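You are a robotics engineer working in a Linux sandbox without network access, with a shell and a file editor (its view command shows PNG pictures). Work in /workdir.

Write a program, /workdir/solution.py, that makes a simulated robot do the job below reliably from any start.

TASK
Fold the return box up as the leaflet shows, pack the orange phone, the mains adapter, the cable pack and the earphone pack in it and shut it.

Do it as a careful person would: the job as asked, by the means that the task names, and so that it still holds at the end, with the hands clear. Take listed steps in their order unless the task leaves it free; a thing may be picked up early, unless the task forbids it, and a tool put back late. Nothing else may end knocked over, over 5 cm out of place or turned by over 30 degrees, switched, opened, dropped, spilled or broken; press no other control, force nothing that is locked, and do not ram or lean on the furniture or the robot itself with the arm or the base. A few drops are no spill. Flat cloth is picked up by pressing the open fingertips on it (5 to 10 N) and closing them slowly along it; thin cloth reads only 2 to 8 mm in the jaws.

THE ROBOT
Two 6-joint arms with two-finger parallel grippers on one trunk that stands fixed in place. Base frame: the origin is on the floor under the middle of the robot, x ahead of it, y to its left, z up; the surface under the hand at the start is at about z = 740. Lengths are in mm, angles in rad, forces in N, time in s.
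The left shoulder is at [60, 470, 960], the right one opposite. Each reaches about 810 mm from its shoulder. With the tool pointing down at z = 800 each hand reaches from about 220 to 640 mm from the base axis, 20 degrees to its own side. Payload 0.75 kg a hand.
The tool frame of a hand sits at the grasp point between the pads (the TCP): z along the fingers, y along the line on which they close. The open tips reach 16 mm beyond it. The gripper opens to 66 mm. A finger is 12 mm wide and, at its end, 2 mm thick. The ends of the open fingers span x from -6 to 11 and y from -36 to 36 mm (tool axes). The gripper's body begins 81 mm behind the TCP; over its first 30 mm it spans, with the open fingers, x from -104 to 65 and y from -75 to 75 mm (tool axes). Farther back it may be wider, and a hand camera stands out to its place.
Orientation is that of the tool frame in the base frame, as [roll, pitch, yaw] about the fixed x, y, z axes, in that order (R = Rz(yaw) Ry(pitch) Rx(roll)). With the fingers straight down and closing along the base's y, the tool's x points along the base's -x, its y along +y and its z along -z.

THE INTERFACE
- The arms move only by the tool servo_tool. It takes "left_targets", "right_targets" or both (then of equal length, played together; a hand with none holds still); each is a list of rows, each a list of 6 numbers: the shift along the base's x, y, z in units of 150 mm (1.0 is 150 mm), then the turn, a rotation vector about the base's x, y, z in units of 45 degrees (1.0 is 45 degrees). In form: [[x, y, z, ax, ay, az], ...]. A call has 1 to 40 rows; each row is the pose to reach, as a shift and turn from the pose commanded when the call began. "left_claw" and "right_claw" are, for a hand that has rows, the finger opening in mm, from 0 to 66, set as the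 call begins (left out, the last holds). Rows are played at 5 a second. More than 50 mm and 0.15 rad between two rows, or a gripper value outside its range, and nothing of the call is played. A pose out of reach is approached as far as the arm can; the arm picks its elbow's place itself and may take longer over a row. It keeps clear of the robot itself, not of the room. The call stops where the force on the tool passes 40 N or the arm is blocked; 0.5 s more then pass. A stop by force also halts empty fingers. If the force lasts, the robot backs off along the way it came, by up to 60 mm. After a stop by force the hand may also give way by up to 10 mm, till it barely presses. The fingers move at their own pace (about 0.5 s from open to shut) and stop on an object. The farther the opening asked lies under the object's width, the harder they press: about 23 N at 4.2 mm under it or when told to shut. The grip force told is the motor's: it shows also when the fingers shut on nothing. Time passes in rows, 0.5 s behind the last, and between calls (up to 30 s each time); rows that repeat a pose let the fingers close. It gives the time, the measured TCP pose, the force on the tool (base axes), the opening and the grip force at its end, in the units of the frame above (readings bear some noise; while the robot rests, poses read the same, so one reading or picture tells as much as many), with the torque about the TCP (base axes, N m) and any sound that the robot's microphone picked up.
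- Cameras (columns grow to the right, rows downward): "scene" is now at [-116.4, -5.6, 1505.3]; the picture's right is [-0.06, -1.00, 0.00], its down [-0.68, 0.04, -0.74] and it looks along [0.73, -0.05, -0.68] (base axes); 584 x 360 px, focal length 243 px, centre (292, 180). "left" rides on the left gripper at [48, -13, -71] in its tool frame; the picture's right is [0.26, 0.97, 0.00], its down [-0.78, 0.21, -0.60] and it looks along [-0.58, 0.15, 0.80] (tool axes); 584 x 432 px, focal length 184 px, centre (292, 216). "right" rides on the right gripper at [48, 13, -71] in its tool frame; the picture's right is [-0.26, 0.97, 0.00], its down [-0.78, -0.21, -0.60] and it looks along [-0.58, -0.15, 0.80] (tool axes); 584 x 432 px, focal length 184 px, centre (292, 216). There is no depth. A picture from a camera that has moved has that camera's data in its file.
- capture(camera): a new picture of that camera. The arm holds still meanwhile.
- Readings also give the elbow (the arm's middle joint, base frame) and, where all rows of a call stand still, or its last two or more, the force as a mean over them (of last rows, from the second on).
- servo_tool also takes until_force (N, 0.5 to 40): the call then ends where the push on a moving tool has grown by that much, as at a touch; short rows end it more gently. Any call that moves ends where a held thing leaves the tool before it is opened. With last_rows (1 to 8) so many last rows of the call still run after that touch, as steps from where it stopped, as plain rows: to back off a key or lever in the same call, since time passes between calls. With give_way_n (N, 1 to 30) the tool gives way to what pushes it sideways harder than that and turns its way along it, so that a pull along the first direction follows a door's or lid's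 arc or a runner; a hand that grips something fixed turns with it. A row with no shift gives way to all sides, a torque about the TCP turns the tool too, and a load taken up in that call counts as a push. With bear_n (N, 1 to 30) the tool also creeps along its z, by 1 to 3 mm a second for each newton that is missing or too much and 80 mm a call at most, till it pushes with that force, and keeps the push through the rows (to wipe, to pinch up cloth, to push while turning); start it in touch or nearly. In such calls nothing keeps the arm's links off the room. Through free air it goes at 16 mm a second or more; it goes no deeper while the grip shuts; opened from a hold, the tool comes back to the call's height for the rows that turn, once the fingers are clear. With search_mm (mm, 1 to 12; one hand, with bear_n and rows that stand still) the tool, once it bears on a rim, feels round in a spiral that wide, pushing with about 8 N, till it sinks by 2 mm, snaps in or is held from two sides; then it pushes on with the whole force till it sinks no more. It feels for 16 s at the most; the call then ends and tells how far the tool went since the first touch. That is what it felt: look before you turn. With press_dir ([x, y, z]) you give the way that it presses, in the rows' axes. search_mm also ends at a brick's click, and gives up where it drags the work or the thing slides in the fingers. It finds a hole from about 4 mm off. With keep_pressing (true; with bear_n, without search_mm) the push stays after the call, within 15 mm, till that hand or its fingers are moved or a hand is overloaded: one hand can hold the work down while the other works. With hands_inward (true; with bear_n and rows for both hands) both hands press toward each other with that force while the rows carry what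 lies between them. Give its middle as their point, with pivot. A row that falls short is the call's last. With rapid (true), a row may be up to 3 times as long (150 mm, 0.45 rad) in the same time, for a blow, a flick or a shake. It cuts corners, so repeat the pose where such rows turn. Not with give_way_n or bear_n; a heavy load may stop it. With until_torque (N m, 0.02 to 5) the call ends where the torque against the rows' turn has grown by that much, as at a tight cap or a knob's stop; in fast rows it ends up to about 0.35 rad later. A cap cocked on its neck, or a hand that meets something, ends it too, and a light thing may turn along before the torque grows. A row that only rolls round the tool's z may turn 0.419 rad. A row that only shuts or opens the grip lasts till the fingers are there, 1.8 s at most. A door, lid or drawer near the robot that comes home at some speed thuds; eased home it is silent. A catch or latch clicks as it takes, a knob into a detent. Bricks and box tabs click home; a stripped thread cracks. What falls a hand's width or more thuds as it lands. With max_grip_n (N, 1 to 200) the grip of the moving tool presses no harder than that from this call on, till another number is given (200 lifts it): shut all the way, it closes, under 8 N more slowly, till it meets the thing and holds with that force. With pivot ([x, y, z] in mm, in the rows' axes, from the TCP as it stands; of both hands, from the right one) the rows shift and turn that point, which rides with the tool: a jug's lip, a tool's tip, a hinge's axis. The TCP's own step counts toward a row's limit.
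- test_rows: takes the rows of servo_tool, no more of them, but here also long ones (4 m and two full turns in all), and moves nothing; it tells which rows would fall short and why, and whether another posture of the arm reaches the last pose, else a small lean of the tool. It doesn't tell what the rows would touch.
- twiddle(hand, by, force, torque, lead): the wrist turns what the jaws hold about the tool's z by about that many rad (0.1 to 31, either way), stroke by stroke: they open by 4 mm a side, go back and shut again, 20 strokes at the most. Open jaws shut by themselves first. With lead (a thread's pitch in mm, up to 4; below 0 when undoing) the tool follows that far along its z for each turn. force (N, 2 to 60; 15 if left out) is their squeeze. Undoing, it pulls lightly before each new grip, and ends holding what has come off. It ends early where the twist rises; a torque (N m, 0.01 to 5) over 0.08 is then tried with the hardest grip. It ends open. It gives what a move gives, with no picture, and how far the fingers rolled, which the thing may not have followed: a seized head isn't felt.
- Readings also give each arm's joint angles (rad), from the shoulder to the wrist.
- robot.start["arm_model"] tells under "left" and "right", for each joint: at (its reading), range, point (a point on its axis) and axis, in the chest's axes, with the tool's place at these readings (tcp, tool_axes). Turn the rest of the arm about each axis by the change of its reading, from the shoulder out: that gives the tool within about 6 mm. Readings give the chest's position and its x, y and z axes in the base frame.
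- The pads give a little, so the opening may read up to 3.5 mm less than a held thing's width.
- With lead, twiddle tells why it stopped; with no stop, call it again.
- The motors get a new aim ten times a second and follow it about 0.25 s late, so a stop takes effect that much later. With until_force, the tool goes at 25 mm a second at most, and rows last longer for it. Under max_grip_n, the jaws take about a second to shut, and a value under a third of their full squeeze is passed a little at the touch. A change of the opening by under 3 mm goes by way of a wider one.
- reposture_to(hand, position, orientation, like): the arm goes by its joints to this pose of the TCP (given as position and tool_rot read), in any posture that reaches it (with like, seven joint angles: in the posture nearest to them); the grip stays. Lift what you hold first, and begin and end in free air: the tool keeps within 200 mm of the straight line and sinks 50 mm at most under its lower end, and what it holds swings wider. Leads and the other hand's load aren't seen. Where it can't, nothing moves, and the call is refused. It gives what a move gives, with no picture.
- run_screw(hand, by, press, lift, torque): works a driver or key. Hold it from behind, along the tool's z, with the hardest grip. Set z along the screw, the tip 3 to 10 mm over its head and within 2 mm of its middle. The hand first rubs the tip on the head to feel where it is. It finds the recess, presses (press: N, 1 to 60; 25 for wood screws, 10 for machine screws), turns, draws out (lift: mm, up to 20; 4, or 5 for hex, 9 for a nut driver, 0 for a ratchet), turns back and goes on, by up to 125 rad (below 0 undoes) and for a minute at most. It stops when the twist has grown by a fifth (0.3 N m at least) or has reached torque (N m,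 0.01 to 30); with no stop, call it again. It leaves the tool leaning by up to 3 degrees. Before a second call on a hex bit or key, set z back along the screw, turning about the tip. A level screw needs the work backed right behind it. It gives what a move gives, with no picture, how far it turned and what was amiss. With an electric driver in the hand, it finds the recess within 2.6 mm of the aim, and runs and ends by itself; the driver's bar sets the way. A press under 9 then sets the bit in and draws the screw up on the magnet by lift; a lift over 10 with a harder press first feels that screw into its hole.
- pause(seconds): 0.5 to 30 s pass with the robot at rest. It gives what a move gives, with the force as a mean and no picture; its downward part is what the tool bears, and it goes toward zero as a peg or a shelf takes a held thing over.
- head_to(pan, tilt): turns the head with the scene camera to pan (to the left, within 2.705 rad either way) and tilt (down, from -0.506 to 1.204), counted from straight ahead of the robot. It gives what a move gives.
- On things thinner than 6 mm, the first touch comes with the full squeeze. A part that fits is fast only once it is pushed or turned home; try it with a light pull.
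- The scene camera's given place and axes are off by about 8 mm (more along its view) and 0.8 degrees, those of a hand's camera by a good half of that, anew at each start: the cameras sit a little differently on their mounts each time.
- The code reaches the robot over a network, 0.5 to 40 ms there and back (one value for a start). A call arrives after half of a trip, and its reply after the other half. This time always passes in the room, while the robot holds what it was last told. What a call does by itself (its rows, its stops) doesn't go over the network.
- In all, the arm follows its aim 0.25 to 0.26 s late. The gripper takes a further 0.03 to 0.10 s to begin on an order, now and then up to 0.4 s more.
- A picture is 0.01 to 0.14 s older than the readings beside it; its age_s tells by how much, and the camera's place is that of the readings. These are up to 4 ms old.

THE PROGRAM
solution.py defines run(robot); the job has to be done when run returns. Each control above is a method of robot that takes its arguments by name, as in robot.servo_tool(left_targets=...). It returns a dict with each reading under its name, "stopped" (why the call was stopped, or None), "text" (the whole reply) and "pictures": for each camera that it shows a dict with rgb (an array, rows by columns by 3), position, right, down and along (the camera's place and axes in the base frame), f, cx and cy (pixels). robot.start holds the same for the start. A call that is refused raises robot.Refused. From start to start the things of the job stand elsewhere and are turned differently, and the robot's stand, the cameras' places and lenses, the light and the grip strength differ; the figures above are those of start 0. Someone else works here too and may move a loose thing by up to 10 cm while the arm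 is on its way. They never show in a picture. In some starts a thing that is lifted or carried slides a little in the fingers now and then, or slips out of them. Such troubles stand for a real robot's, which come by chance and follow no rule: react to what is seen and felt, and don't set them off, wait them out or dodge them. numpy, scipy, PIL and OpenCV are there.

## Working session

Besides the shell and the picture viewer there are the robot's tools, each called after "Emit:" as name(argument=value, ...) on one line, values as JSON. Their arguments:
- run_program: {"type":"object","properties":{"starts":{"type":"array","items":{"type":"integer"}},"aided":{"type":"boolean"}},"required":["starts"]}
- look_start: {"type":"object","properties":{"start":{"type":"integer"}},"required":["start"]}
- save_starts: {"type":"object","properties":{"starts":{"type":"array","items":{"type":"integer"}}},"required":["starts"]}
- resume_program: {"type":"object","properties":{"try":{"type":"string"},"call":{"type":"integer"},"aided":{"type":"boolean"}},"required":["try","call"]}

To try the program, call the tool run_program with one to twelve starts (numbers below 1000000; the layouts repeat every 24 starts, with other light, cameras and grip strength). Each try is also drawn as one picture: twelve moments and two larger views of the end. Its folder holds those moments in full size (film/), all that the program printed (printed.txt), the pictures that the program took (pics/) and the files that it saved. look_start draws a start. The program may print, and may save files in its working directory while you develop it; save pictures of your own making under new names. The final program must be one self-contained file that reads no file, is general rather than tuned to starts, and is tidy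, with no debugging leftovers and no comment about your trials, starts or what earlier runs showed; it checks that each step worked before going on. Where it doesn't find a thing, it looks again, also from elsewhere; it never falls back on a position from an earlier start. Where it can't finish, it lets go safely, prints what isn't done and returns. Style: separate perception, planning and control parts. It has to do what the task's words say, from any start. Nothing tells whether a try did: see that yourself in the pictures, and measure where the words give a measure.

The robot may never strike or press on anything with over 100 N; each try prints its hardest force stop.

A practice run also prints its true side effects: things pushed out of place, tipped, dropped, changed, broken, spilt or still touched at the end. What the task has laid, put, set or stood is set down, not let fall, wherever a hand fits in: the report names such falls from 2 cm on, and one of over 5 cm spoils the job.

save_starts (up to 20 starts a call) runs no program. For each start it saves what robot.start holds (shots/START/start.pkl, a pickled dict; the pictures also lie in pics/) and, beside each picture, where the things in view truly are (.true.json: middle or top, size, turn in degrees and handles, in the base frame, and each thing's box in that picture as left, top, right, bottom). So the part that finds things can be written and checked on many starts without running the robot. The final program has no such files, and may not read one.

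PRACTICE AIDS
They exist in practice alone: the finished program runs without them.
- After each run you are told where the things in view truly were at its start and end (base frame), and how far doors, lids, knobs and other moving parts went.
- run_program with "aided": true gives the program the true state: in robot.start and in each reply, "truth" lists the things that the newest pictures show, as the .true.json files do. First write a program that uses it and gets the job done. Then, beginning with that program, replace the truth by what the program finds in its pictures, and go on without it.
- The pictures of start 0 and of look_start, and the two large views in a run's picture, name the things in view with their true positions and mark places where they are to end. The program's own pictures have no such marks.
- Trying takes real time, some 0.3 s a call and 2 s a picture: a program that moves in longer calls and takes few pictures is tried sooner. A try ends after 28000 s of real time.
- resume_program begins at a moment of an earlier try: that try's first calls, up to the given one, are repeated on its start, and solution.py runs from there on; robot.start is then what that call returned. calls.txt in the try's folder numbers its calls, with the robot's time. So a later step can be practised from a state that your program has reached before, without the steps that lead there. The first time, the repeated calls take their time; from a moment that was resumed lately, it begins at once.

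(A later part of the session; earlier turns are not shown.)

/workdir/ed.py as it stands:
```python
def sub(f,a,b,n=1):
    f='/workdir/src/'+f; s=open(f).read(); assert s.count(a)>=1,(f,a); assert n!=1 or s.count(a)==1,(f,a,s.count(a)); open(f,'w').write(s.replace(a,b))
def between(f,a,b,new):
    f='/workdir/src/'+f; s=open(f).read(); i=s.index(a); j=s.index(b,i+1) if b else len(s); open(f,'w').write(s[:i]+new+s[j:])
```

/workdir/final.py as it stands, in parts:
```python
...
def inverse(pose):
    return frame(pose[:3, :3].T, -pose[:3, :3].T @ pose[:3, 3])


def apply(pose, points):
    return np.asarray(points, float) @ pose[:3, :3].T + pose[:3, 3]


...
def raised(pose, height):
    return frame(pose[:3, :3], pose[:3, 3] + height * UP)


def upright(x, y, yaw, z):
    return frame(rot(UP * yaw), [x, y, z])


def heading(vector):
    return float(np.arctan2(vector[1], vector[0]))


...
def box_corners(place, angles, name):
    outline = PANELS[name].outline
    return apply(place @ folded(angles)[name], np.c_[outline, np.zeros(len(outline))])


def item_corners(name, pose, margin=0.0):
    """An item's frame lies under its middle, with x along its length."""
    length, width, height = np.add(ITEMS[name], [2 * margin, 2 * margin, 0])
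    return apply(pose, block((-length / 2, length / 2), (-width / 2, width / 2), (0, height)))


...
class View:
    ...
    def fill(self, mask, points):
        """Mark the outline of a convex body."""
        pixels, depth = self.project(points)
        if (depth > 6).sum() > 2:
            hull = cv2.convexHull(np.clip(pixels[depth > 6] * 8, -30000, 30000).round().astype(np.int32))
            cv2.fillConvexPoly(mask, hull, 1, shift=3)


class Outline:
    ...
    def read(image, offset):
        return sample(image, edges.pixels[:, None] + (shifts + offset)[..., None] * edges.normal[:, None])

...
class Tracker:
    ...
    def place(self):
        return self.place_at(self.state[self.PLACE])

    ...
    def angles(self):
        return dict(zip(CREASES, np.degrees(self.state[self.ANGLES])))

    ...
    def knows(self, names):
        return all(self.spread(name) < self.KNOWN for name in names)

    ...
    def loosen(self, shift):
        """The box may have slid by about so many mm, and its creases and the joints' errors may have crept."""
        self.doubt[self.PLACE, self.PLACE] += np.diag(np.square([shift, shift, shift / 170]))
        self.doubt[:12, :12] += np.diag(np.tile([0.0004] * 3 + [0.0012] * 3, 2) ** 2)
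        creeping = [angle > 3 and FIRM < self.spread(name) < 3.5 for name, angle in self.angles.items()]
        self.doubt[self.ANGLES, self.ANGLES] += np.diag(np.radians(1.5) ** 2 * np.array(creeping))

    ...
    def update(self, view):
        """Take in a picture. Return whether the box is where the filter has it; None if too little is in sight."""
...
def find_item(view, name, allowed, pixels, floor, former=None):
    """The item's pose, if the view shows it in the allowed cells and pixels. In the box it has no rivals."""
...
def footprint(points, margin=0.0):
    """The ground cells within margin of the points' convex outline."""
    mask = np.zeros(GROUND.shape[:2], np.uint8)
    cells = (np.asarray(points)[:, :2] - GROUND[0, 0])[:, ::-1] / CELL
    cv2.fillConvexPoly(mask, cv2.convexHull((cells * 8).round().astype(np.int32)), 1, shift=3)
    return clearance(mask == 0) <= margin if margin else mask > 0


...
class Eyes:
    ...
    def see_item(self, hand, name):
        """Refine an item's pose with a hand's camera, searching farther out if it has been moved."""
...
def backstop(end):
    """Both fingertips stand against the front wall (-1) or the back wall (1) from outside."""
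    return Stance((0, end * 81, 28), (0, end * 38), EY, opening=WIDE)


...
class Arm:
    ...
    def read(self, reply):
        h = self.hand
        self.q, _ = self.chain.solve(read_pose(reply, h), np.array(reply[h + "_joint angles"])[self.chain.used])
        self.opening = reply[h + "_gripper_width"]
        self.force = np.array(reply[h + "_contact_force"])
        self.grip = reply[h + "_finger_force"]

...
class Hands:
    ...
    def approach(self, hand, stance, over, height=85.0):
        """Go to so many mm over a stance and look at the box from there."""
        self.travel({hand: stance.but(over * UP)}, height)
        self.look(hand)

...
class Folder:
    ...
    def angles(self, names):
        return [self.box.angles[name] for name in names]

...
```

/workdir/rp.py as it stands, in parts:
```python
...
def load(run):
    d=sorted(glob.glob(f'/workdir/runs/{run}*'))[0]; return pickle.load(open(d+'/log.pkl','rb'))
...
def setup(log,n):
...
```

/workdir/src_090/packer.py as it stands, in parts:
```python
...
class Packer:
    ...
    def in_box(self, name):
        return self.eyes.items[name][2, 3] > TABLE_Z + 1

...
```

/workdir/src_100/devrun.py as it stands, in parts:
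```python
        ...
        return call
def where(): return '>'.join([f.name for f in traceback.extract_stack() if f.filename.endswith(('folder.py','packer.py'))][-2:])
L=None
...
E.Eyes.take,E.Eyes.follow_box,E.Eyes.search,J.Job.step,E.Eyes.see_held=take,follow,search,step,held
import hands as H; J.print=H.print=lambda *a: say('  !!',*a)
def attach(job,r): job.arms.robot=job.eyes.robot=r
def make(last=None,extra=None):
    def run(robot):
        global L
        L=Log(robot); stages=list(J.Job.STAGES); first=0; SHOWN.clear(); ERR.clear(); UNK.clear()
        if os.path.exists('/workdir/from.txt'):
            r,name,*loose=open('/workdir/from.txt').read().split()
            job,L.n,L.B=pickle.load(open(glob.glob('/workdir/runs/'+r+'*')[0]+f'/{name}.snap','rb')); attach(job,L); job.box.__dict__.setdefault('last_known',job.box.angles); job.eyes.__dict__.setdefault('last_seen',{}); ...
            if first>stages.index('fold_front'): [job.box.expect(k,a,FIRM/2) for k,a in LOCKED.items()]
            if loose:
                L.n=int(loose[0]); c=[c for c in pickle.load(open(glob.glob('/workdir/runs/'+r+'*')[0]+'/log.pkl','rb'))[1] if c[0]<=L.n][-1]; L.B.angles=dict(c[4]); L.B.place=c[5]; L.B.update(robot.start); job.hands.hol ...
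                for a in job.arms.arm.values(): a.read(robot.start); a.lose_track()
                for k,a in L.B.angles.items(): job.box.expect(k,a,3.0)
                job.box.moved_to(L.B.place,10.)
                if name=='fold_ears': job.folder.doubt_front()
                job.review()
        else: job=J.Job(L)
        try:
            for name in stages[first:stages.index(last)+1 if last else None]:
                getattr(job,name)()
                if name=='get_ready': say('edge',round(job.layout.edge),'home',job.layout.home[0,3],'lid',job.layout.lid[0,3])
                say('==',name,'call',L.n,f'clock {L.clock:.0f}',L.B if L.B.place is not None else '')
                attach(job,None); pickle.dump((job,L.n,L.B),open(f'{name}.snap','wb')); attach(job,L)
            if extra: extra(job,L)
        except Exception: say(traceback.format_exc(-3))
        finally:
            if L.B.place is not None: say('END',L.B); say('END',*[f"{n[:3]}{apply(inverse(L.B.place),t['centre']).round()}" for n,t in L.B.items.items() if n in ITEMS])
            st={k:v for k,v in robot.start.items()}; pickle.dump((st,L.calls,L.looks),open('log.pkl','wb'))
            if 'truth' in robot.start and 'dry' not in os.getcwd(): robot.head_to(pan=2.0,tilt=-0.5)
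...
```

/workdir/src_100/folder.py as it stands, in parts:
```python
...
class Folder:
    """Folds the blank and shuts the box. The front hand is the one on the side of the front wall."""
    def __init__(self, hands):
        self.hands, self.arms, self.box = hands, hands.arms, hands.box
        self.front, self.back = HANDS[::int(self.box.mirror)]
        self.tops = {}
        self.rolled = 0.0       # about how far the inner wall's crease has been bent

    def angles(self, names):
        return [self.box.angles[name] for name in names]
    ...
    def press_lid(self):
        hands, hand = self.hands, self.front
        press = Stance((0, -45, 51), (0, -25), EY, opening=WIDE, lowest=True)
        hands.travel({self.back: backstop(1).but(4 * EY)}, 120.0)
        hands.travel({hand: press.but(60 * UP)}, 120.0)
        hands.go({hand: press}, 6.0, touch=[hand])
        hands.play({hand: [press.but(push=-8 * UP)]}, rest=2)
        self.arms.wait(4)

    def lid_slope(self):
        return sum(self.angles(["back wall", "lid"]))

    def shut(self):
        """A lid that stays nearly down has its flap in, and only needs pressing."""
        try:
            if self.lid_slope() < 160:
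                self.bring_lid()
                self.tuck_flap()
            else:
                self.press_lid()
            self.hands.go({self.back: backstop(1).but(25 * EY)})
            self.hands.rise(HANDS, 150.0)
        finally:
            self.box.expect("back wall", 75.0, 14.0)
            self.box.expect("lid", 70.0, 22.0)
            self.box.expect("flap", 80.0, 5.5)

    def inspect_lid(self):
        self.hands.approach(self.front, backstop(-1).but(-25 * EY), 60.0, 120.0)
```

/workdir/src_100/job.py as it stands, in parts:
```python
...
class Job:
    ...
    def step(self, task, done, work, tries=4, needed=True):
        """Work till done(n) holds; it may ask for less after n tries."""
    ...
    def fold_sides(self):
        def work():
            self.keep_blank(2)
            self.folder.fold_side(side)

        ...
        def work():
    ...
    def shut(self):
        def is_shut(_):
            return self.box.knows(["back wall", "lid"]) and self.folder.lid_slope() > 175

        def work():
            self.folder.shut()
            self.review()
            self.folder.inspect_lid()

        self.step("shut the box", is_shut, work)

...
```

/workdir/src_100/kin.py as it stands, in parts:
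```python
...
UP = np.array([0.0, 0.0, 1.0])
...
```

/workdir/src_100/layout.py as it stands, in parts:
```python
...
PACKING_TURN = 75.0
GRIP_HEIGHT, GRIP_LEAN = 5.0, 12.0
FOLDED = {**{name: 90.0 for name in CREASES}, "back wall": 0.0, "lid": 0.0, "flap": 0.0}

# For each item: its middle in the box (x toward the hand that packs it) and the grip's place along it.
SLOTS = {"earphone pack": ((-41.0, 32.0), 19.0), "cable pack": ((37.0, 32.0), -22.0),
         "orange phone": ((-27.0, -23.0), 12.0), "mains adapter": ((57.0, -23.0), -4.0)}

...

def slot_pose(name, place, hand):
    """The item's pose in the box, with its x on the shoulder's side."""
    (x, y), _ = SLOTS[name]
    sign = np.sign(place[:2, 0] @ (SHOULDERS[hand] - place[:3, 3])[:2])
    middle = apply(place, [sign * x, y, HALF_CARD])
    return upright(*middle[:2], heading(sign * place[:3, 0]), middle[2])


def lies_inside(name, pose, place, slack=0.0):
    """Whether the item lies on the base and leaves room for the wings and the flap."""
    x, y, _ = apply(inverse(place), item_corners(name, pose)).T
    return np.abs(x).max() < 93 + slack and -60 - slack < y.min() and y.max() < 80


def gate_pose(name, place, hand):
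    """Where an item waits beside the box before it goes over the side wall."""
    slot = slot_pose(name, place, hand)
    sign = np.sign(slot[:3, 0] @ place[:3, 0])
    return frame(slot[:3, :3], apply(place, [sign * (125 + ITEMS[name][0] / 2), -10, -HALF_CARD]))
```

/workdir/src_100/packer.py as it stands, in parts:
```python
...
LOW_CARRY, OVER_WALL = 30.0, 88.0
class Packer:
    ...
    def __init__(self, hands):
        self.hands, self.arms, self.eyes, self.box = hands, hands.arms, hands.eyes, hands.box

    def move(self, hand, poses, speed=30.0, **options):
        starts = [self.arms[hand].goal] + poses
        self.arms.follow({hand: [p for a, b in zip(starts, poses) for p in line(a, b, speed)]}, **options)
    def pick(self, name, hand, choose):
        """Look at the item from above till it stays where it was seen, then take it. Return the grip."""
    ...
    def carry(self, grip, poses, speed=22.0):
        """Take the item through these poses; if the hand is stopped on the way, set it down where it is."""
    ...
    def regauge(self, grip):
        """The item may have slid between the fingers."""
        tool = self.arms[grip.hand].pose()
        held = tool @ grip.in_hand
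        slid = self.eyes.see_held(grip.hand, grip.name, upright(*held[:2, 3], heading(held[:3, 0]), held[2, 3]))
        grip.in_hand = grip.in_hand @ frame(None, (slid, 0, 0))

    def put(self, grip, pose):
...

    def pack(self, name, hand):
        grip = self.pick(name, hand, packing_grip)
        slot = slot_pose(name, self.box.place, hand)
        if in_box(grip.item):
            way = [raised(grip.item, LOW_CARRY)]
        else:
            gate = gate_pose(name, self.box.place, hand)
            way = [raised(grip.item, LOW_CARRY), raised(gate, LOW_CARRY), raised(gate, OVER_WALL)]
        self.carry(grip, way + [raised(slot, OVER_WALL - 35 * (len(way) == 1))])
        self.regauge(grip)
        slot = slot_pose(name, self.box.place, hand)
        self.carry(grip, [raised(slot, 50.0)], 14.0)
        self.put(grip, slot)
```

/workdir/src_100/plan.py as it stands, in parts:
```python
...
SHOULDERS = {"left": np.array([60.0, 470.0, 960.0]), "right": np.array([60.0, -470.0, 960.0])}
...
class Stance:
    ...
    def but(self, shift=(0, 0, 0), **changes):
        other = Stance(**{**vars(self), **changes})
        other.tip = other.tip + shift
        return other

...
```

```bash
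cd /workdir && cat src/things.py; cat rp.py; sed -n '/pack the orange/,/== pack/p' runs/098_start305/out.txt | cut -c1-170
```

```text
from see import *

CELL = 4.0
LEAST_MARKED = {"orange phone": 0.18, "mains adapter": 0.27, "cable pack": 0.12, "earphone pack": 0.04}
GROUND = np.stack(np.meshgrid(np.arange(170, 820, CELL), np.arange(-620, 620, CELL), indexing="ij"), -1)


def from_above(view, image, height=TABLE_Z):
    """An image as it lies on the ground grid at this height; zero where the view does not reach."""
    pixels, depth = view.project(np.dstack([GROUND, np.full(GROUND.shape[:2], height)]))
    return sample(image.astype(np.float32), pixels) * view.shows(pixels, depth)


def local_light(view, size):
    """How much lighter each pixel is than its surroundings, which are some times size (pixels) wide."""
    light = np.where(view.robot, view.table_light, view.light).astype(np.float32)
    small = cv2.resize(light, None, fx=min(5 / size, 1.0), fy=min(5 / size, 1.0), interpolation=cv2.INTER_AREA)
    around = cv2.medianBlur((small * 40).round().astype(np.uint8), 13).astype(np.float32) / 40
    return view.light - cv2.resize(around, light.shape[::-1])


def item_colours(view, name, size, on_table):
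    """How much each pixel has the colour that marks this item, and how much any of its colours."""
    red, green, light = view.tint[..., 0], view.tint[..., 1], local_light(view, size)
    dark = ramp(light, -0.33, -0.63) if view.camera in HANDS else ramp(light, -0.25, -0.55)
    white = ramp(light, 0.04, 0.18) * ramp(np.abs(red), 0.3, 0.2)
    black = dark if on_table else ramp(view.light - view.table_light, 0.0, -0.3)
    black = (black * ramp(np.abs(view.tint).max(2), 0.26, 0.16) * ~view.robot).astype(np.float32)
    print_wide = cv2.getStructuringElement(cv2.MORPH_ELLIPSE, (2 * int(min(size, 90) / 8) + 1,) * 2)
    mark, other = {
        "orange phone": (ramp(red, 0.55, 0.75) * ramp(green - 0.6 * red, 0.03, -0.05), dark),
        "mains adapter": (cv2.morphologyEx(black, cv2.MORPH_CLOSE, print_wide), 0.0),
        "cable pack": (ramp(np.minimum(green - red / 2, green - red), 0.07, 0.2), white),
        "earphone pack": (ramp(np.minimum(red / 2 - green, -green), 0.07, 0.22), white),
    }[name]
    return (mark * ~view.robot).astype(np.float32), np.maximum(mark, other).astype(np.float32)


class ItemFit:
    """Fits an item's block to a picture, by the steps of colour round its outline and the colours on it."""

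    def __init__(self, view, name, floor, distance):
        self.view, self.name, self.size, self.floor = view, name, np.array(ITEMS[name]), floor
        self.mark, self.body = item_colours(view, name, self.size[0] * view.focal / distance, floor == TABLE_Z)
        self.colours = np.dstack([view.light, 1.5 * view.tint]).astype(np.float32)
        self.clear = self.counted = (~view.robot).astype(np.float32)
        self.corners = np.array([(1, -1), (1, 1), (-1, 1), (-1, -1)]) * self.size[:2] / 2

    def rims(self, spots):
        """Pixels on the outline for each spot (x, y, yaw), and their outward normals."""
        cos, sin = np.cos(spots[:, 2:]), np.sin(spots[:, 2:])
        x, y = self.corners.T
        first = np.stack([spots[:, :1] + cos * x - sin * y, spots[:, 1:2] + sin * x + cos * y], -1)
        second = np.roll(first, -1, 1)
        facing = np.sum((second - first)[..., ::-1] * [1, -1] * (self.view.pose[:2, 3] - first), -1) > 0
        height = self.floor + np.where(facing, 0.0, self.size[2])[..., None]
        a, b = (self.view.project(np.concatenate([p, height], -1))[0] for p in (first, second))
        normal = (b - a)[..., ::-1] * [-1, 1] / (np.linalg.norm(b - a, axis=-1, keepdims=True) + 1e-9)
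        return a[:, :, None] + (b - a)[:, :, None] * np.linspace(0.14, 0.86, 7)[:, None], normal[:, :, None]

    def scores(self, spots, width):
        pixels, normal = self.rims(spots)
        inner, outer = pixels - width * normal, pixels + width * normal
        step = np.linalg.norm(sample(self.colours, inner) - sample(self.colours, outer), axis=-1)
        body = sample(self.body, inner - normal) - sample(self.body, outer + normal)
        seen = sample(self.clear, outer) * sample(self.clear, inner) * self.view.shows(pixels, np.inf)
        return np.mean(seen * (step / (step + 0.25) + 0.6 * body) + (1 - seen) * 0.25, axis=(1, 2))

    def best(self, centre, span):
        """The best spot within span of centre, and its score."""
        scale = self.view.focal / self.view.project(np.r_[centre, self.floor])[1]
        step = max(span / 7, 3.0)
        shifts = np.arange(-span, span + 1, step)
        spots = block(centre[0] + shifts, centre[1] + shifts, np.arange(0, np.pi, 0.13))
        scores = self.scores(spots, max(1.0, 0.7 * step * scale))
        found = []
        for _ in range(3):
            spot, size = spots[scores.argmax()], np.array([step, step, 0.13])
            scores[np.abs(np.sin(spots[:, 2] - spot[2])) < 0.45] = -1
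            for _ in range(5):
                size /= 2
                tries = spot + block(*[np.arange(-2, 3)] * 3) * size
                near = self.scores(tries, max(0.9, size[0] * scale))
                spot = tries[near.argmax()]
            found.append((near.max(), spot))
        return max(found, key=lambda pair: pair[0])

    def marked(self, spot):
        """The shares of the block's picture, and of a ring round it, that have the item's colour."""
        masks = np.zeros((3, *self.mark.shape), np.uint8)
        for mask, margin in zip(masks, (0, 5, 18)):
            self.view.fill(mask, item_corners(self.name, upright(*spot, self.floor), margin))
        return [np.sum(self.mark * mask) / max(np.sum(self.counted * mask), 0.6 * mask.sum(), 1)
                for mask in (masks[0], masks[2] > masks[1])]


def find_item(view, name, allowed, pixels, floor, former=None):
    """The item's pose, if the view shows it in the allowed cells and pixels. In the box it has no rivals."""
    length, _, height = ITEMS[name]
    fit = ItemFit(view, name, floor, np.linalg.norm(np.r_[GROUND[allowed].mean(0), floor] - view.pose[:3, 3]))
    fit.mark *= pixels
    fit.counted = fit.clear * pixels
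    view.raw = []  # dev
    marks = from_above(view, fit.mark, floor + height / 2)
    blobs = cv2.GaussianBlur(marks, (0, 0), 0.25 * length / CELL) - cv2.GaussianBlur(marks, (0, 0), 0.7 * length / CELL)
    blobs *= allowed
    searches, found = [], []
    while len(searches) < 5 and blobs.max() > 0.02:
        centre = GROUND[np.unravel_index(blobs.argmax(), blobs.shape)]
        blobs[np.linalg.norm(GROUND - centre, axis=2) < length] = 0
        searches.append((centre, max(21.0, 0.38 * length)))
    if former is not None and at_cells(allowed, former[:3, 3]):
        searches.append((former[:2, 3], 12.0))
    for centre, span in searches:
        score, spot = fit.best(centre, span)
        inside, around = fit.marked(spot)
        view.raw.append((score, inside, around, spot))  # dev
        if inside > LEAST_MARKED[name] * (1.0 if floor == TABLE_Z else 0.6) and at_cells(allowed, spot):
            stayed = former is not None and np.linalg.norm(spot[:2] - former[:2, 3]) < 11
            found.append((score - 0.8 * around + 0.18 * stayed, spot))
    view.note = [round(float(s), 2) for s, _ in found] or getattr(view, 'note', '')  # dev
    view.found = found  # dev
    score, spot = max(found, key=lambda pair: pair[0], default=(0.0, None))
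    least = 0.62 if floor > TABLE_Z or view.camera in HANDS else 0.88 if name == "mains adapter" else 0.75
    return upright(*spot, floor) if score > least else None


def in_box(pose):
    return pose[2, 3] > TABLE_Z + 1


def slid_by(view, name, pose):
    """How far a held item lies along its length from where it should be."""
    shifts = np.arange(-26.0, 26.5, 1.0)
    spots = np.c_[pose[:2, 3] + shifts[:, None] * pose[:2, 0], np.full(len(shifts), heading(pose[:3, 0]))]
    scores = ItemFit(view, name, pose[2, 3], np.linalg.norm(pose[:3, 3] - view.pose[:3, 3])).scores(spots, 2.5)
    return shifts[scores.argmax()] if scores.max() > max(0.45, scores[np.abs(shifts) < 5].max() + 0.1) else 0.0


def footprint(points, margin=0.0):
    """The ground cells within margin of the points' convex outline."""
    mask = np.zeros(GROUND.shape[:2], np.uint8)
    cells = (np.asarray(points)[:, :2] - GROUND[0, 0])[:, ::-1] / CELL
    cv2.fillConvexPoly(mask, cv2.convexHull((cells * 8).round().astype(np.int32)), 1, shift=3)
    return clearance(mask == 0) <= margin if margin else mask > 0


def clearance(free):
    """For each ground cell, the distance to the nearest one that is not free."""
    return cv2.distanceTransform(free.astype(np.uint8), cv2.DIST_L2, 5) * CELL


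def at_cells(grid, points):
    return sample(grid.astype(np.float32), (np.asarray(points)[..., :2] - GROUND[0, 0])[..., ::-1] / CELL)


def box_footprint(places, angles, margin):
    """The ground cells within margin of the box at any of these places."""
    covered = np.any([footprint(box_corners(place, angles, name)) for place in places for name in PANELS], 0)
    return clearance(~covered) <= margin


class Table:
    """What a scene view shows of the table round the box: its top, its bare parts and its front edge."""

    def __init__(self, view, beside, former=None):
        light = cv2.GaussianBlur(view.light, (0, 0), 0.8)
        rough = np.hypot(cv2.Sobel(light, cv2.CV_32F, 1, 0), cv2.Sobel(light, cv2.CV_32F, 0, 1)) / 8
        tint = np.abs(cv2.GaussianBlur(view.tint, (0, 0), 1.2)).max(2)
        plain = (rough < 0.025) & (tint < 0.06) & (np.abs(light - view.table_light + 0.16) < 0.38) & ~view.robot
        plain = (from_above(view, plain) > 0.5) & (GROUND[..., 0] > PLATFORM_X)
        plain = cv2.morphologyEx(plain.astype(np.uint8), cv2.MORPH_OPEN, np.ones((3, 3), np.uint8))
        _, labels = cv2.connectedComponents(plain, connectivity=4)
        joined = np.isin(labels, np.flatnonzero(np.bincount(labels[beside & (plain > 0)], minlength=1) > 25))
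        if former:
            self.edge, self.top = former.edge, former.top
        else:
            self.edge, right = self.front_edge(view, joined), np.percentile(GROUND[joined][:, 1], 0.3) - 4
            self.top = (GROUND[..., 0] > self.edge) & (GROUND[..., 1] > right) & (GROUND[..., 1] < 540)
        self.bare = self.top & (plain > 0) & (joined | (GROUND[..., 0] < 540))

    def pixels(self, view):
        """The part of a picture that shows the table's top or low things on it."""
        pixels = np.argwhere(np.ones(view.light.shape))[:, ::-1]
        on_top = [at_cells(self.top, view.on_plane(pixels, TABLE_Z + height)) > 0 for height in (0.0, 22.0)]
        return np.any(on_top, 0).reshape(view.light.shape)

    @staticmethod
    def front_edge(view, bare):
        lit = from_above(view, view.light - view.table_light + 0.45) > 0
        top = (lit & (clearance(~bare) < 16) & (from_above(view, view.card) < 0.2))[:40, np.abs(GROUND[0, :, 1]) < 380]
        firsts = GROUND[top.argmax(0)[top.any(0)], 0, 0]
        common = firsts[(np.abs(firsts[:, None] - firsts) <= CELL).sum(1).argmax()]
        return float(firsts[np.abs(firsts - common) <= CELL].mean() - CELL / 2)
"""replay looks: rp.py RUN n [n ...]  -> v/a.png"""
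import sys,pickle,glob; sys.path.insert(0,'/workdir/src')
from devjob import *
import eyes as E, ctl
from eyes import *
np.set_printoptions(precision=2,suppress=True,linewidth=200)
def load(run):
    d=sorted(glob.glob(f'/workdir/runs/{run}*'))[0]; return pickle.load(open(d+'/log.pkl','rb'))
class R: 
    def __init__(s,start): s.start=start
def setup(log,n):
    st,calls,looks=log; lk=[l for l in looks if l['n']==n][0]; sn=lk['snap']
    if 'pictures' not in st or 'left' not in st['pictures']: st=pickle.load(open('/workdir/shots/0/start.pkl','rb'))
    arms=ctl.Arms(R(st)); e=Eyes(R(st),arms); b=e.box
    b.state,b.doubt,b.mirror,b.greys,b.finger_fits=sn['state'].copy(),sn['doubt'].copy(),sn['mirror'],dict(sn['greys']),dict(sn['fits']); e.items=dict(sn['items'])
    if 'mounts' in sn: b.mounts=sn['mounts']; b.outline.table_edge=sn['edge']
    for h,(q,o,w,f) in sn['arms'].items(): a=arms[h]; a.q,a.offsets,a.opening,a.free=q,o,w,f
    b.greys={k:(g if isinstance(g,tuple) else (g,0.)) for k,g in b.greys.items()}
    p=dict(lk['pic']); p['rgb']=cv2.imdecode(p['rgb'],1)
    v=b.view(lk['camera'],p,[item_corners(k,P,2.) for k,P in e.items.items()]); v.raw=p['rgb']
    return e,v,lk
def overlay(b,v,k=2,names=None):
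    im=cv2.resize(np.clip(v.raw*1.3,0,255).astype(np.uint8),None,fx=k,fy=k,interpolation=cv2.INTER_CUBIC)
    bl=cv2.resize(v.blind,None,fx=k,fy=k,interpolation=0)>0; im[bl]=im[bl]*0.7+np.array([0,0,50])
    ed=b.outline.seen(v,b.place,b.angles,names or b.known_panels())
    if len(ed.free):
        sh,found=match_edges(v,ed,1.5+2*ed.error)
        for p,f,ok in zip(ed.pixels,ed.free,found):
            cv2.circle(im,tuple(((p+.5)*k).round().astype(int).tolist()),2 if f else 1,((0,255,0) if ok else (255,0,0)) if f else ((0,255,255) if ok else (255,0,255)),-1)
    return im
def sheet(ims,name='/workdir/v/a.png',cols=2):
    h=max(i.shape[0] for i in ims); w=max(i.shape[1] for i in ims); cols=min(cols,len(ims))
    out=np.zeros((h*((len(ims)+cols-1)//cols),w*cols,3),np.uint8)
    for k,i in enumerate(ims): out[k//cols*h:k//cols*h+i.shape[0],k%cols*w:k%cols*w+i.shape[1]]=i
    cv2.imwrite(name,out[...,::-1])
if __name__=='__main__':
    log=load(sys.argv[1]); ims=[]
    for n in map(int,sys.argv[2:]):
        e,v,lk=setup(log,n); b=e.box; b.note=None
        b.loosen(lk.get('shift',3.)); r=b.update(v); print(n,r,b.fit.count,round(b.fit.share,2),b.note,lk['true'])
        print('   ',{abbr(k):(round(a),round(b.spread(k))) for k,a in b.angles.items() if a>2 or b.spread(k)>3})
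        if not r: b.refine(v,b.known_panels())
        ims.append(overlay(b,v,2 if len(sys.argv)<5 else 1.4))
    sheet(ims)
- pack the orange phone @663
  665l 187/0.97 e-1,1,0.5 pick
    item orang l [459, 386, 748] t0 e-4,3,1 [1.34, 1.34]
  667l 187/0.98 e0,0,0.4 lid8?:9 pick
    item orang l [459, 386, 748] t0 e-4,3,1 [1.19, 1.19]
  672l 29/1.00 e1,0,0.6 regauge
    held orang guess [342, -26, 838] t0 e2,4,1 z839 slid 0.0
  680s 302/0.97 e2,1,0.8 
- pack the mains adapter @680
  682l 70/0.89 e1,2,0.8 pick
    item mains l [492, 284, 751] t0 e-2,5,1 [1.33, 1.33]
  684l 42/1.00 e1,2,0.7 pick
    item mains l [492, 284, 751] t0 e-2,4,1 [1.01, 1.01]
  689l 159/0.93 e1,3,0.6 regauge
    held mains guess [358, 56, 842] t0 e1,6,0 z841 slid 0.0
  697s 303/0.97 e1,2,0.6 
- slide the box @697
  700l 73/0.82 e-1,2,0.4 grip_wall
  707s 368/0.87 e1,5,-0.0 
== pack call 707 clock 1062 [378 -6 180.2] FW89? WT84 IW95? BW41 lid7 flap66 NS89? NFE90? NBE89 nw101 FS89? FFE90? FBE90? fw100
```

```bash
cd /workdir && cat > t16.py <<'E'
import sys,pickle,glob
from rp import *
from layout import *
for d in sorted(glob.glob('runs/098_*')):
    run=d.split('/')[1]; log=load(run); looks=log[2]
    if 'inspect' not in looks[-2]['where']: continue
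    out=[run]
    for lk in looks[-3:]:
        e,v,_=setup(log,lk['n']); b=e.box; b.state=lk['after']; t=lk['true'].angles
        out.append(f"{lk['camera'][0]} {b.angles['back wall']+b.angles['lid']:.1f}")
    out.append(f"true {t['back wall']+t['lid']:.1f}")
    # items in the box: scene view after the last was packed, and the front hand's view
    k=[i for i,l in enumerate(looks) if 'regauge' in l['where']][-1]
    for lk in looks[k+1:k+4]:
        e,v,_=setup(log,lk['n']); b=e.box; b.loosen(lk['shift']); b.update(v); T=lk['true']; s=lk['camera'][0]+':'
        for name in ('orange phone','mains adapter'):
            base=box_corners(b.place,{},'base'); ins=np.zeros(v.light.shape,np.uint8); v.fill(ins,np.vstack([base,base+30*UP]))
            P=find_item(v,name,footprint(base),ins>0,TABLE_Z+3,None)
            tr=apply(inverse(T.place),T.items[name]['centre'])
            s+=' -' if P is None else f" {(apply(inverse(b.place),P[:3,3])-tr)[0]*np.sign(tr[0]):+.1f}"
        out.append(s)
    print(*out,sep=' | ')
E
python t16.py; sed -n 1,200p src/ctl.py
```

```text
098_start151 | s 178.5 | l 179.7 | s 178.3 | true 180.0 | s: +0.7 +4.5 | l: - -65.8 | s: +17.2 -1.9
098_start152 | s 179.5 | l 178.5 | s 178.8 | true 178.2 | s: -0.9 +8.1 | l: -17.2 -66.0 | s: -47.0 -2.9
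098_start153 | s 180.2 | r 179.4 | s 180.1 | true 180.4 | s: +0.7 +2.4 | r: -4.5 -64.7 | s: +1.9 +8.0
098_start155 | s 178.1 | l 179.9 | s 178.3 | true 179.9 | s: +4.4 +3.9 | l: -13.2 -8.0 | s: -6.3 -2.3
098_start161 | s 179.4 | l 179.7 | s 179.2 | true 179.5 | s: -0.2 +5.4 | l: -22.8 -67.4 | s: -7.4 -3.7
098_start302 | s 178.5 | l 179.1 | s 178.7 | true 179.3 | s: -2.1 +5.6 | l: -1.9 -17.3 | s: -12.2 +7.2
098_start303 | s 178.9 | r 179.7 | s 179.0 | true 179.9 | s: -2.1 +4.0 | r: -2.9 -61.9 | s: -46.9 -8.3
098_start304 | s 178.4 | l 179.9 | s 178.7 | true 179.7 | s: -0.8 +4.8 | l: -14.1 -108.8 | s: -4.7 -0.7
098_start305 | s 179.5 | l 179.8 | s 179.2 | true 182.2 | s: -123.3 +6.5 | l: -26.1 -69.4 | s: -12.1 +6.2
098_start306 | s 178.7 | l 180.2 | s 178.8 | true 180.5 | s: +5.2 +8.0 | l: -25.1 -67.3 | s: -12.3 -3.0
098_start307 | s 179.0 | l 179.0 | s 179.1 | true 178.9 | s: -0.8 +5.8 | l: -15.1 -56.6 | s: -8.7 +8.0
import re
from kin import *

ROW_UNITS = np.array([150.0] * 3 + [np.pi / 4] * 3)
STIFFNESS = np.array([140.0, 380.0, 320.0, 20.0, 55.0, 15.0])


class Arm:
    """One soft arm: what it reads, what it was told, and how far it trails."""

    def __init__(self, start, hand):
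        self.hand = hand
        self.chain = Chain(start, hand)
        self.offsets = np.zeros(6)
        self.q = self.chain.zero.copy()
        self.read(start)
        self.slip = np.zeros(6)
        self.contact = np.array([4.0, 0.0, 16.0])
        self.trail = np.r_[np.zeros(6), np.ones(6), 2.9, 1.5, 10.0, 10.0]
        self.doubt = np.diag(np.r_[[4.0] * 3, [0.01] * 3, [0.5, 0.2, 0.3, 0.6, 0.6, 0.6], 0.8, 1.5, 15, 15] ** 2)
        self.told = self.command(self.q, self.slip)
        self.goal = self.pose()
        self.push = np.zeros(3)
        self.free = True

    def read(self, reply):
        h = self.hand
        self.q, _ = self.chain.solve(read_pose(reply, h), np.array(reply[h + "_joint angles"])[self.chain.used])
        self.opening = reply[h + "_gripper_width"]
        self.force = np.array(reply[h + "_contact_force"])
        self.grip = reply[h + "_finger_force"]

    def pose(self):
        """Best estimate of where the tool truly is."""
        return self.chain.forward(self.q + self.offsets)[0]

    def recalibrate(self, offsets):
        """Take new joint errors without moving the arm."""
        q = self.chain.solve(self.goal, self.q + self.offsets)[0] - self.offsets
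        self.offsets = offsets.copy()
        self.goal = self.chain.forward(q + offsets)[0]

    def shapes(self):
        """The hand's and the arm's convex parts in the base frame."""
        links = []
        tool, _ = self.chain.forward(self.q + self.offsets, links)
        joints, cube = [*links[0][[1, 2, 4]], apply(tool, [0, 0, -160])], block((-32, 32), (-32, 32), (-32, 32))
        return ([apply(tool, part) for part in hand_parts(self.opening)]
                + [np.vstack([a + cube, b + cube]) for a, b in zip(joints, joints[1:])])

    def compliance(self):
        """How far the tool gives way, in mm for each newton."""
        jac = self.chain.forward(self.q)[1][:3]
        return jac @ np.diag(1e-3 / STIFFNESS) @ jac.T

    def weight_torques(self, q):
        links = []
        tool, jac = self.chain.forward(q, links)
        points, axes = links
        masses = ((0.8, (points[1] + points[2]) / 2, 1), (0.7, (points[2] + points[4]) / 2, 3),
                  (0.2, points[4], 4), (0.75, apply(tool, [-5, 0, -110]), 5))
        torques = np.zeros(6)
        for mass, centre, last in masses:
            torques[:last + 1] -= 9.81e-3 * mass * np.cross(axes, centre - points)[:last + 1, 2]
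        return torques, tool, jac

    def lead_terms(self, q, slip):
        """How the command must lead the joints at q, as a linear map of the trail figures."""
        torques, tool, jac = self.weight_torques(q)
        friction = np.array([3, 6, 3, 4, 5, 4]) + np.array([0, 2, 1.7, 0, 0, 0]) * np.abs(torques)
        joints = np.c_[np.diag(friction * slip), -np.diag(torques)[:, 1:5]] * 1e-3
        return joints, tool, jac

    def command(self, q, slip, push=np.zeros(3)):
        """The pose to tell so that the joints come to q and the tool presses with push."""
        joints, tool, jac = self.lead_terms(q, slip)
        wrench = np.r_[push, np.cross(tool[:3, :3] @ self.contact, push)]
        lead = joints @ self.trail[6:] + jac.T @ wrench * 1e-3 / STIFFNESS
        return displaced(self.chain.forward(q + lead)[0], self.trail[:6])

    def learn(self, moved):
        """Refine the trail figures from a move that ended in free air."""
        joints, _, jac = self.lead_terms(self.q, self.slip)
        terms = np.c_[np.eye(6), jac @ joints]
        error = difference(self.told, self.command(self.q, self.slip))
        band = np.array([3, 16, 9, 4, 5, 4]) * 1e-3
        loose = np.where(np.abs(moved) > 0.02, 0.15, 1.0) * band
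        noise = jac @ np.diag(loose ** 2) @ jac.T + np.diag(np.r_[[0.5] * 3, [0.004] * 3] ** 2)
        self.doubt[:6, :6] += np.diag(np.r_[[0.4] * 3, [0.001] * 3] ** 2)
        gain = self.doubt @ terms.T @ np.linalg.inv(terms @ self.doubt @ terms.T + noise)
        self.trail += gain @ error
        self.doubt -= gain @ terms @ self.doubt

    def settle(self):
        """Take the place where the tool rests as its goal."""
        self.goal = frame(self.goal[:3, :3], self.pose()[:3, 3])

    def lose_track(self):
        """After a stop the arm is told to stay where it is."""
        self.slip = np.zeros(6)
        self.told = self.command(self.q, self.slip)
        self.doubt[:6, :6] += np.diag(np.r_[[3.0] * 3, [0.01] * 3] ** 2)
        self.goal, self.push, self.free = self.pose(), np.zeros(3), False


def line(start, goal, speed=30.0):
    """Poses from start to goal, one for each row, speed in mm a row."""
    step = difference(goal, start)
    count = int(max(np.linalg.norm(step[:3]) / speed, np.linalg.norm(step[3:]) / min(0.11, speed / 100))) + 1
    return [displaced(start, step * (i + 1) / count) for i in range(count)]


class Arms:
    """Plays paths of true tool poses on both arms."""

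    def __init__(self, robot):
        self.robot = robot
        self.arm = {h: Arm(robot.start, h) for h in HANDS}
        self.carrying, self.heard = False, ""

    def __getitem__(self, hand):
        return self.arm[hand]

    def follow(self, paths, claws=None, push=None, touch=(), rest=1, **extras):
        """Play the paths together. Hands in touch, or with a push, end against something."""
        push = push or {}
        count = max([len(p) for p in paths.values()] + [1]) + rest
        commands, moved = {}, {}
        for hand in paths:
            arm = self.arm[hand]
            path = [arm.chain.within_reach(pose, arm.contact) for pose in paths[hand]] or [arm.goal]
            path += [path[-1]] * (count - len(path))
            pushes = np.atleast_2d(np.array(push.get(hand, np.zeros(3)), float))
            q, slip, commands[hand] = arm.q.copy(), arm.slip.copy(), []
            if not arm.free:
                q = arm.chain.solve(arm.goal, q + arm.offsets)[0] - arm.offsets
            marks = q.copy()
            for i, pose in enumerate(path):
                solved, miss = arm.chain.solve(pose, q + arm.offsets)
                if miss > 1.0:
                    raise Trouble(f"the {hand} hand cannot reach {pose[:3, 3].round()}")
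                change = solved - arm.offsets - q
                marks = np.where(change * slip < 0, q, marks)
                slip = np.clip(slip + change / 0.002, -1, 1)
                q = q + change
                wanted = pushes[min(i, len(pushes) - 1)]
                force = wanted if i else (arm.push + wanted) / 2 if count > 1 else wanted
                commands[hand].append(arm.command(q, slip, force))
            moved[hand] = (q - marks, slip, path[-1], wanted)
        self.play(commands, claws or {}, extras)
        for hand, (travel, slip, goal, wanted) in moved.items():
            arm = self.arm[hand]
            arm.slip, arm.goal, arm.push = slip, goal, wanted
            arm.free = hand not in touch and not wanted.any()
            if arm.free and np.linalg.norm(arm.force) < 26:
                arm.learn(travel)

    def take(self, reply):
        for arm in self.arm.values():
            arm.read(reply)
        self.heard += str(reply.get("heard") or "")

    def wait(self, seconds):
        self.take(self.robot.pause(seconds=seconds))

    def play(self, commands, claws, extras):
        """Send the commanded poses. A stop that only tells of card leaving the fingers is played through."""
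        for hand in commands:
            commands[hand] = [self.arm[hand].told] + commands[hand]
        dense = {hand: [] for hand in commands}
        for i in range(1, len(next(iter(commands.values())))):
            steps = {h: difference(c[i], c[i - 1]) for h, c in commands.items()}
            parts = int(max(max(np.linalg.norm(s[:3]) / 49, np.linalg.norm(s[3:]) / 0.147) for s in steps.values())) + 1
            for hand, step in steps.items():
                dense[hand] += [displaced(commands[hand][i - 1], step * (k + 1) / parts) for k in range(parts)]
        first = 0
        while first < len(next(iter(dense.values()))):
            call, count = dict(extras), 40
            for hand, poses in dense.items():
                turns = [np.linalg.norm(difference(p, self.arm[hand].told)[3:]) for p in poses[first:first + 40]]
                count = min([count] + [i for i, turn in enumerate(turns) if turn > 2.6])
            for hand, poses in dense.items():
                arm, chunk = self.arm[hand], poses[first:first + count]
                call[hand + "_targets"] = [(difference(p, arm.told) / ROW_UNITS).tolist() for p in chunk]
                arm.told = chunk[-1]
                if hand in claws and first == 0:
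                    call[hand + "_claw"] = float(claws[hand])
            try:
                reply = self.robot.servo_tool(**call)
            except self.robot.Refused as refusal:
                reply = {**self.robot.pause(seconds=0.5), "stopped": f"refused: {refusal}"}
            self.take(reply)
            stopped = reply["stopped"]
            if stopped:
                for hand in dense:
                    self.arm[hand].lose_track()
                if "left the tool" in stopped and not self.carrying:
                    row = re.search(r"in row (\d+)", stopped)
                    first += int(row.group(1)) - 1 if row else 0
                    left_over = {h: poses[min(first, len(poses) - 1):] for h, poses in dense.items()}
```

```bash
cd /workdir && python - <<'E'
from ed import *
sub('layout.py','''GRIP_HEIGHT, GRIP_LEAN = 5.0, 12.0
''','''GRIP_HEIGHT, GRIP_LEAN = 5.0, 12.0
WING_EDGE = 86.0        # in the shut box the wings reach in to this x
''')
sub('layout.py','"orange phone": ((-27.0, -23.0), 12.0)','"orange phone": ((-26.0, -23.0), 12.0)')
between('layout.py','def slot_pose(','def lies_inside','''def slot_pose(name, place, hand, beside=None):
    """The item's pose in the box, with its x on the shoulder's side; beside is the span in x that its row has filled."""
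    (x, y), _ = SLOTS[name]
    sign = np.sign(place[:2, 0] @ (SHOULDERS[hand] - place[:3, 3])[:2])
    x *= sign
    if beside is not None:
        side = -np.sign(sum(beside))
        x = side * ((max(side * beside) + WING_EDGE) / 2 + 1)
    middle = apply(place, [x, y, HALF_CARD])
    return upright(*middle[:2], heading(sign * place[:3, 0]), middle[2])


def span_in_box(name, pose, place):
    x = apply(inverse(place), item_corners(name, pose))[:, 0]
    return np.array([x.min(), x.max()])


def fills_slot(name, pose, slot, place):
    """Whether the item keeps clear of the wings and of its neighbour's room."""
    span, wanted = span_in_box(name, pose, place), span_in_box(name, slot, place)
    return np.abs(span).max() < WING_EDGE - 1.5 and abs(span.mean()) > abs(wanted.mean()) - 4


''')
sub('layout.py','"""Whether the item lies on the base and leaves room for the wings and the flap."""','"""Whether the item lies on the base and leaves room for the flap."""')
between('packer.py','    def pack(self, name, hand):',None,'') if False else None
s=open('src/packer.py').read()
s=s[:s.index('    def pack(self, name, hand):')]+'''    def slot(self, name, hand):
        beside = [span for other, span in self.spans.items() if other != name and SLOTS[other][0][1] == SLOTS[name][0][1]]
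        return slot_pose(name, self.box.place, hand, *beside)

    def stow(self, name, hand):
        grip = self.pick(name, hand, packing_grip)
        if in_box(grip.item):
            way = [raised(grip.item, LOW_CARRY)]
        else:
            gate = gate_pose(name, self.box.place, hand)
            way = [raised(grip.item, LOW_CARRY), raised(gate, LOW_CARRY), raised(gate, OVER_WALL)]
        self.carry(grip, way + [raised(self.slot(name, hand), OVER_WALL - 35 * (len(way) == 1))])
        self.regauge(grip)
        self.carry(grip, [raised(self.slot(name, hand), 50.0)], 14.0)
        self.put(grip, self.slot(name, hand))

    def pack(self, name, hand):
        """Stow the item and look at it closely; under a wing it would keep the lid open, and is set again."""
        for _ in range(3):
            self.stow(name, hand)
            if not self.eyes.see_item(hand, name):
                return
            pose = self.eyes.items[name]
            self.spans[name] = span_in_box(name, pose, self.box.place)
            print('PLACED', name, self.spans[name].round(1), self.spans[name].mean().round(1))  # dev
            if fills_slot(name, pose, self.slot(name, hand), self.box.place):
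                return
'''
s=s.replace('''hands.eyes, hands.box

''','''hands.eyes, hands.box
        self.spans = {}         # the span in x that each packed item fills

''',1)
open('src/packer.py','w').write(s)
sub('folder.py','''        self.rolled = 0.0       # about how far the inner wall's crease has been bent
''','''        self.rolled = 0.0       # about how far the inner wall's crease has been bent
        self.lid_gap = 180.0    # the degrees by which the lid was last seen to stand open
''')
sub('folder.py','''        self.hands.approach(self.front, backstop(-1).but(-25 * EY), 60.0, 120.0)''','''        self.hands.approach(self.front, backstop(-1).but(-25 * EY), 60.0, 120.0)
        self.lid_gap = 180 - self.lid_slope() * self.box.knows(["back wall", "lid"])''')
sub('folder.py','press.but(push=-8 * UP)','press.but(push=-5 * UP)')
between('job.py','        def is_shut(_):','        def work():\n            self.folder.shut()','')
sub('job.py','self.step("shut the box", is_shut, work)','self.step("shut the box", lambda count: self.folder.lid_gap < 0.8 + 0.5 * count, work)')
E
sed -n '/def shut/,/STAGES/p' src/job.py; cat ed.py; cat dev_solution.py; grep -n "== raise_back" runs/098_*/out.txt | cut -c1-70
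```

```text
    def shut(self):
        def work():
            self.folder.shut()
            self.review()
            self.folder.inspect_lid()

        self.step("shut the box", lambda count: self.folder.lid_gap < 0.8 + 0.5 * count, work)

    STAGES = ("get_ready", "make_room", "place_blank", "fold_sides", "fold_ears", "fold_front", "crease_lid",
def sub(f,a,b,n=1):
    f='/workdir/src/'+f; s=open(f).read(); assert s.count(a)>=1,(f,a); assert n!=1 or s.count(a)==1,(f,a,s.count(a)); open(f,'w').write(s.replace(a,b))
def between(f,a,b,new):
    f='/workdir/src/'+f; s=open(f).read(); i=s.index(a); j=s.index(b,i+1) if b else len(s); open(f,'w').write(s[:i]+new+s[j:])
import sys; sys.path.insert(0,'/workdir/src')
import devrun
run=devrun.make()
runs/098_start151/out.txt:101:== raise_back call 700 clock 1035 [381 -
runs/098_start152/out.txt:101:== raise_back call 653 clock 949 [382 -2
runs/098_start153/out.txt:107:== raise_back call 677 clock 976 [372 -2
runs/098_start155/out.txt:84:== raise_back call 572 clock 853 [385 -1 
runs/098_start161/out.txt:90:== raise_back call 602 clock 893 [381 -5 
runs/098_start302/out.txt:83:== raise_back call 578 clock 842 [414 2 1
runs/098_start303/out.txt:98:== raise_back call 626 clock 935 [375 -1 
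runs/098_start304/out.txt:90:== raise_back call 617 clock 901 [382 -4 
runs/098_start305/out.txt:89:== raise_back call 604 clock 884 [378 -6 
runs/098_start306/out.txt:86:== raise_back call 555 clock 817 [379 -3 
runs/098_start307/out.txt:96:== raise_back call 612 clock 916 [369 0 1
```

```bash
cd /workdir && python - <<'E'
from ed import *
sub('folder.py','''only needs pressing."""
        try:''','''only needs pressing."""
        self.lid_gap = 180.0
        try:''')
sub('devrun.py',"import hands as H; J.print=","import packer as PK; PK.print=lambda *a: say('   ',*a,'true',apply(inverse(L.B.place),L.B.items[a[1]]['centre']).round(1))\n_insp=J.Folder.inspect_lid\ndef insp(s): _insp(s); say(f'    lid gap {s.lid_gap:.1f} true',round(180-L.B.angles['lid']-L.B.angles['back wall'],1),'lid' in L.B.seen)\nJ.Folder.inspect_lid=insp\nimport hands as H; J.print=")
sub('devrun.py',"job.eyes.__dict__.setdefault('last_seen',{});","job.packer.__dict__.setdefault('spans',{}); job.folder.__dict__.setdefault('lid_gap',180.); job.eyes.__dict__.setdefault('last_seen',{});")
E
cp dev_solution.py solution.py; echo "098_start306 raise_back" > from.txt; python -c "import solution"
```

```text
(no output)
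```

Emit:
resume_program(try="098_start306", call=555, aided=true)

```text
start 306: the program ran to its end; ended at 1229 s after 271 calls; force stops 0; side effects: none; picture: runs/102_start306/film.png
truly, at the start (base frame, mm): return box middle [423.0, 4.0, 741.0], turned 168.0 degrees; orange phone middle [430.0, 389.0, 748.0], turned 111.0 degrees; return box inside top [423.0, 2.0, 743.0], turned 168.0 degrees; mains adapter middle [307.0, 276.0, 751.0], turned -128.0 degrees; cable pack middle [585.0, -371.0, 750.0], turned 100.0 degrees; earphone pack middle [308.0, -388.0, 749.0], turned -4.0 degrees; return box right lid wing middle [272.0, -164.0, 741.0], turned to 0.0 degrees (shut 90.0, open 0.0); return box right back ear middle [282.0, -67.0, 741.0], turned to 0.0 degrees (shut 90.0, open 0.0); return box right front ear middle [323.0, 127.0, 741.0], turned to -0.0 degrees (shut 90.0, open 0.0); return box right side middle [302.0, 29.0, 741.0], turned to 0.0 degrees (shut 90.0, open 0.0); return box lid middle [384.0, -185.0, 741.0], turned to 0.0 degrees (shut 90.0, open 0.0); return box back wall middle [403.0, -93.0, 741.0], turned to -0.0 degrees (shut 90.0, open 0.0); return box front wall middle [444.0, 100.0, 741.0], turned to -0.0 degrees (shut 90.0, open 0.0); return box wall top middle [450.0, 127.0, 741.0], turned to -0.0 degrees (shut 90.0, open 0.0); return box lid flap middle [365.0, -272.0, 741.0], turned to 0.0 degrees (shut 90.0, open 0.0); return box inner wall middle [455.0, 154.0, 741.0], turned to -0.0 degrees (shut 90.0, open 0.0)
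truly, at the end (base frame, mm): return box middle [379.0, -1.0, 741.0], turned -179.0 degrees; return box wall top middle [378.0, 70.0, 791.0], turned to 83.4 degrees (shut 90.0, open 0.0); return box front wall middle [378.0, 73.0, 766.0], turned to 89.4 degrees (shut 90.0, open 0.0); return box back wall middle [380.0, -77.0, 766.0], turned to 87.6 degrees (shut 90.0, open 0.0); return box inner wall middle [378.0, 66.0, 767.0], turned to 95.7 degrees (shut 90.0, open 0.0)
truly, parts that move: return box right lid wing turns from 90 (shut) to 0 (open) degrees: 0 at the start, 0 to 172 on the way, 100.1 at the end; return box right back ear turns from 90 (shut) to 0 (open) degrees: 0 at the start, -27.5 to 156.2 on the way, 89.5 at the end; return box right front ear turns from 90 (shut) to 0 (open) degrees: -0 at the start, -27.5 to 147.5 on the way, 89.6 at the end; return box right side turns from 90 (shut) to 0 (open) degrees: 0 at the start, 0 to 146.2 on the way, 89.5 at the end; return box lid turns from 90 (shut) to 0 (open) degrees: 0 at the start, -0.7 to 93.8 on the way, 93.8 at the end; return box back wall turns from 90 (shut) to 0 (open) degrees: -0 at the start, -0.5 to 90.5 on the way, 87.6 at the end; return box front wall turns from 90 (shut) to 0 (open) degrees: -0 at the start, -0.1 to 91.2 on the way, 89.4 at the end; return box wall top turns from 90 (shut) to 0 (open) degrees: -0 at the start, -0 to 97.1 on the way, 83.4 at the end
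```

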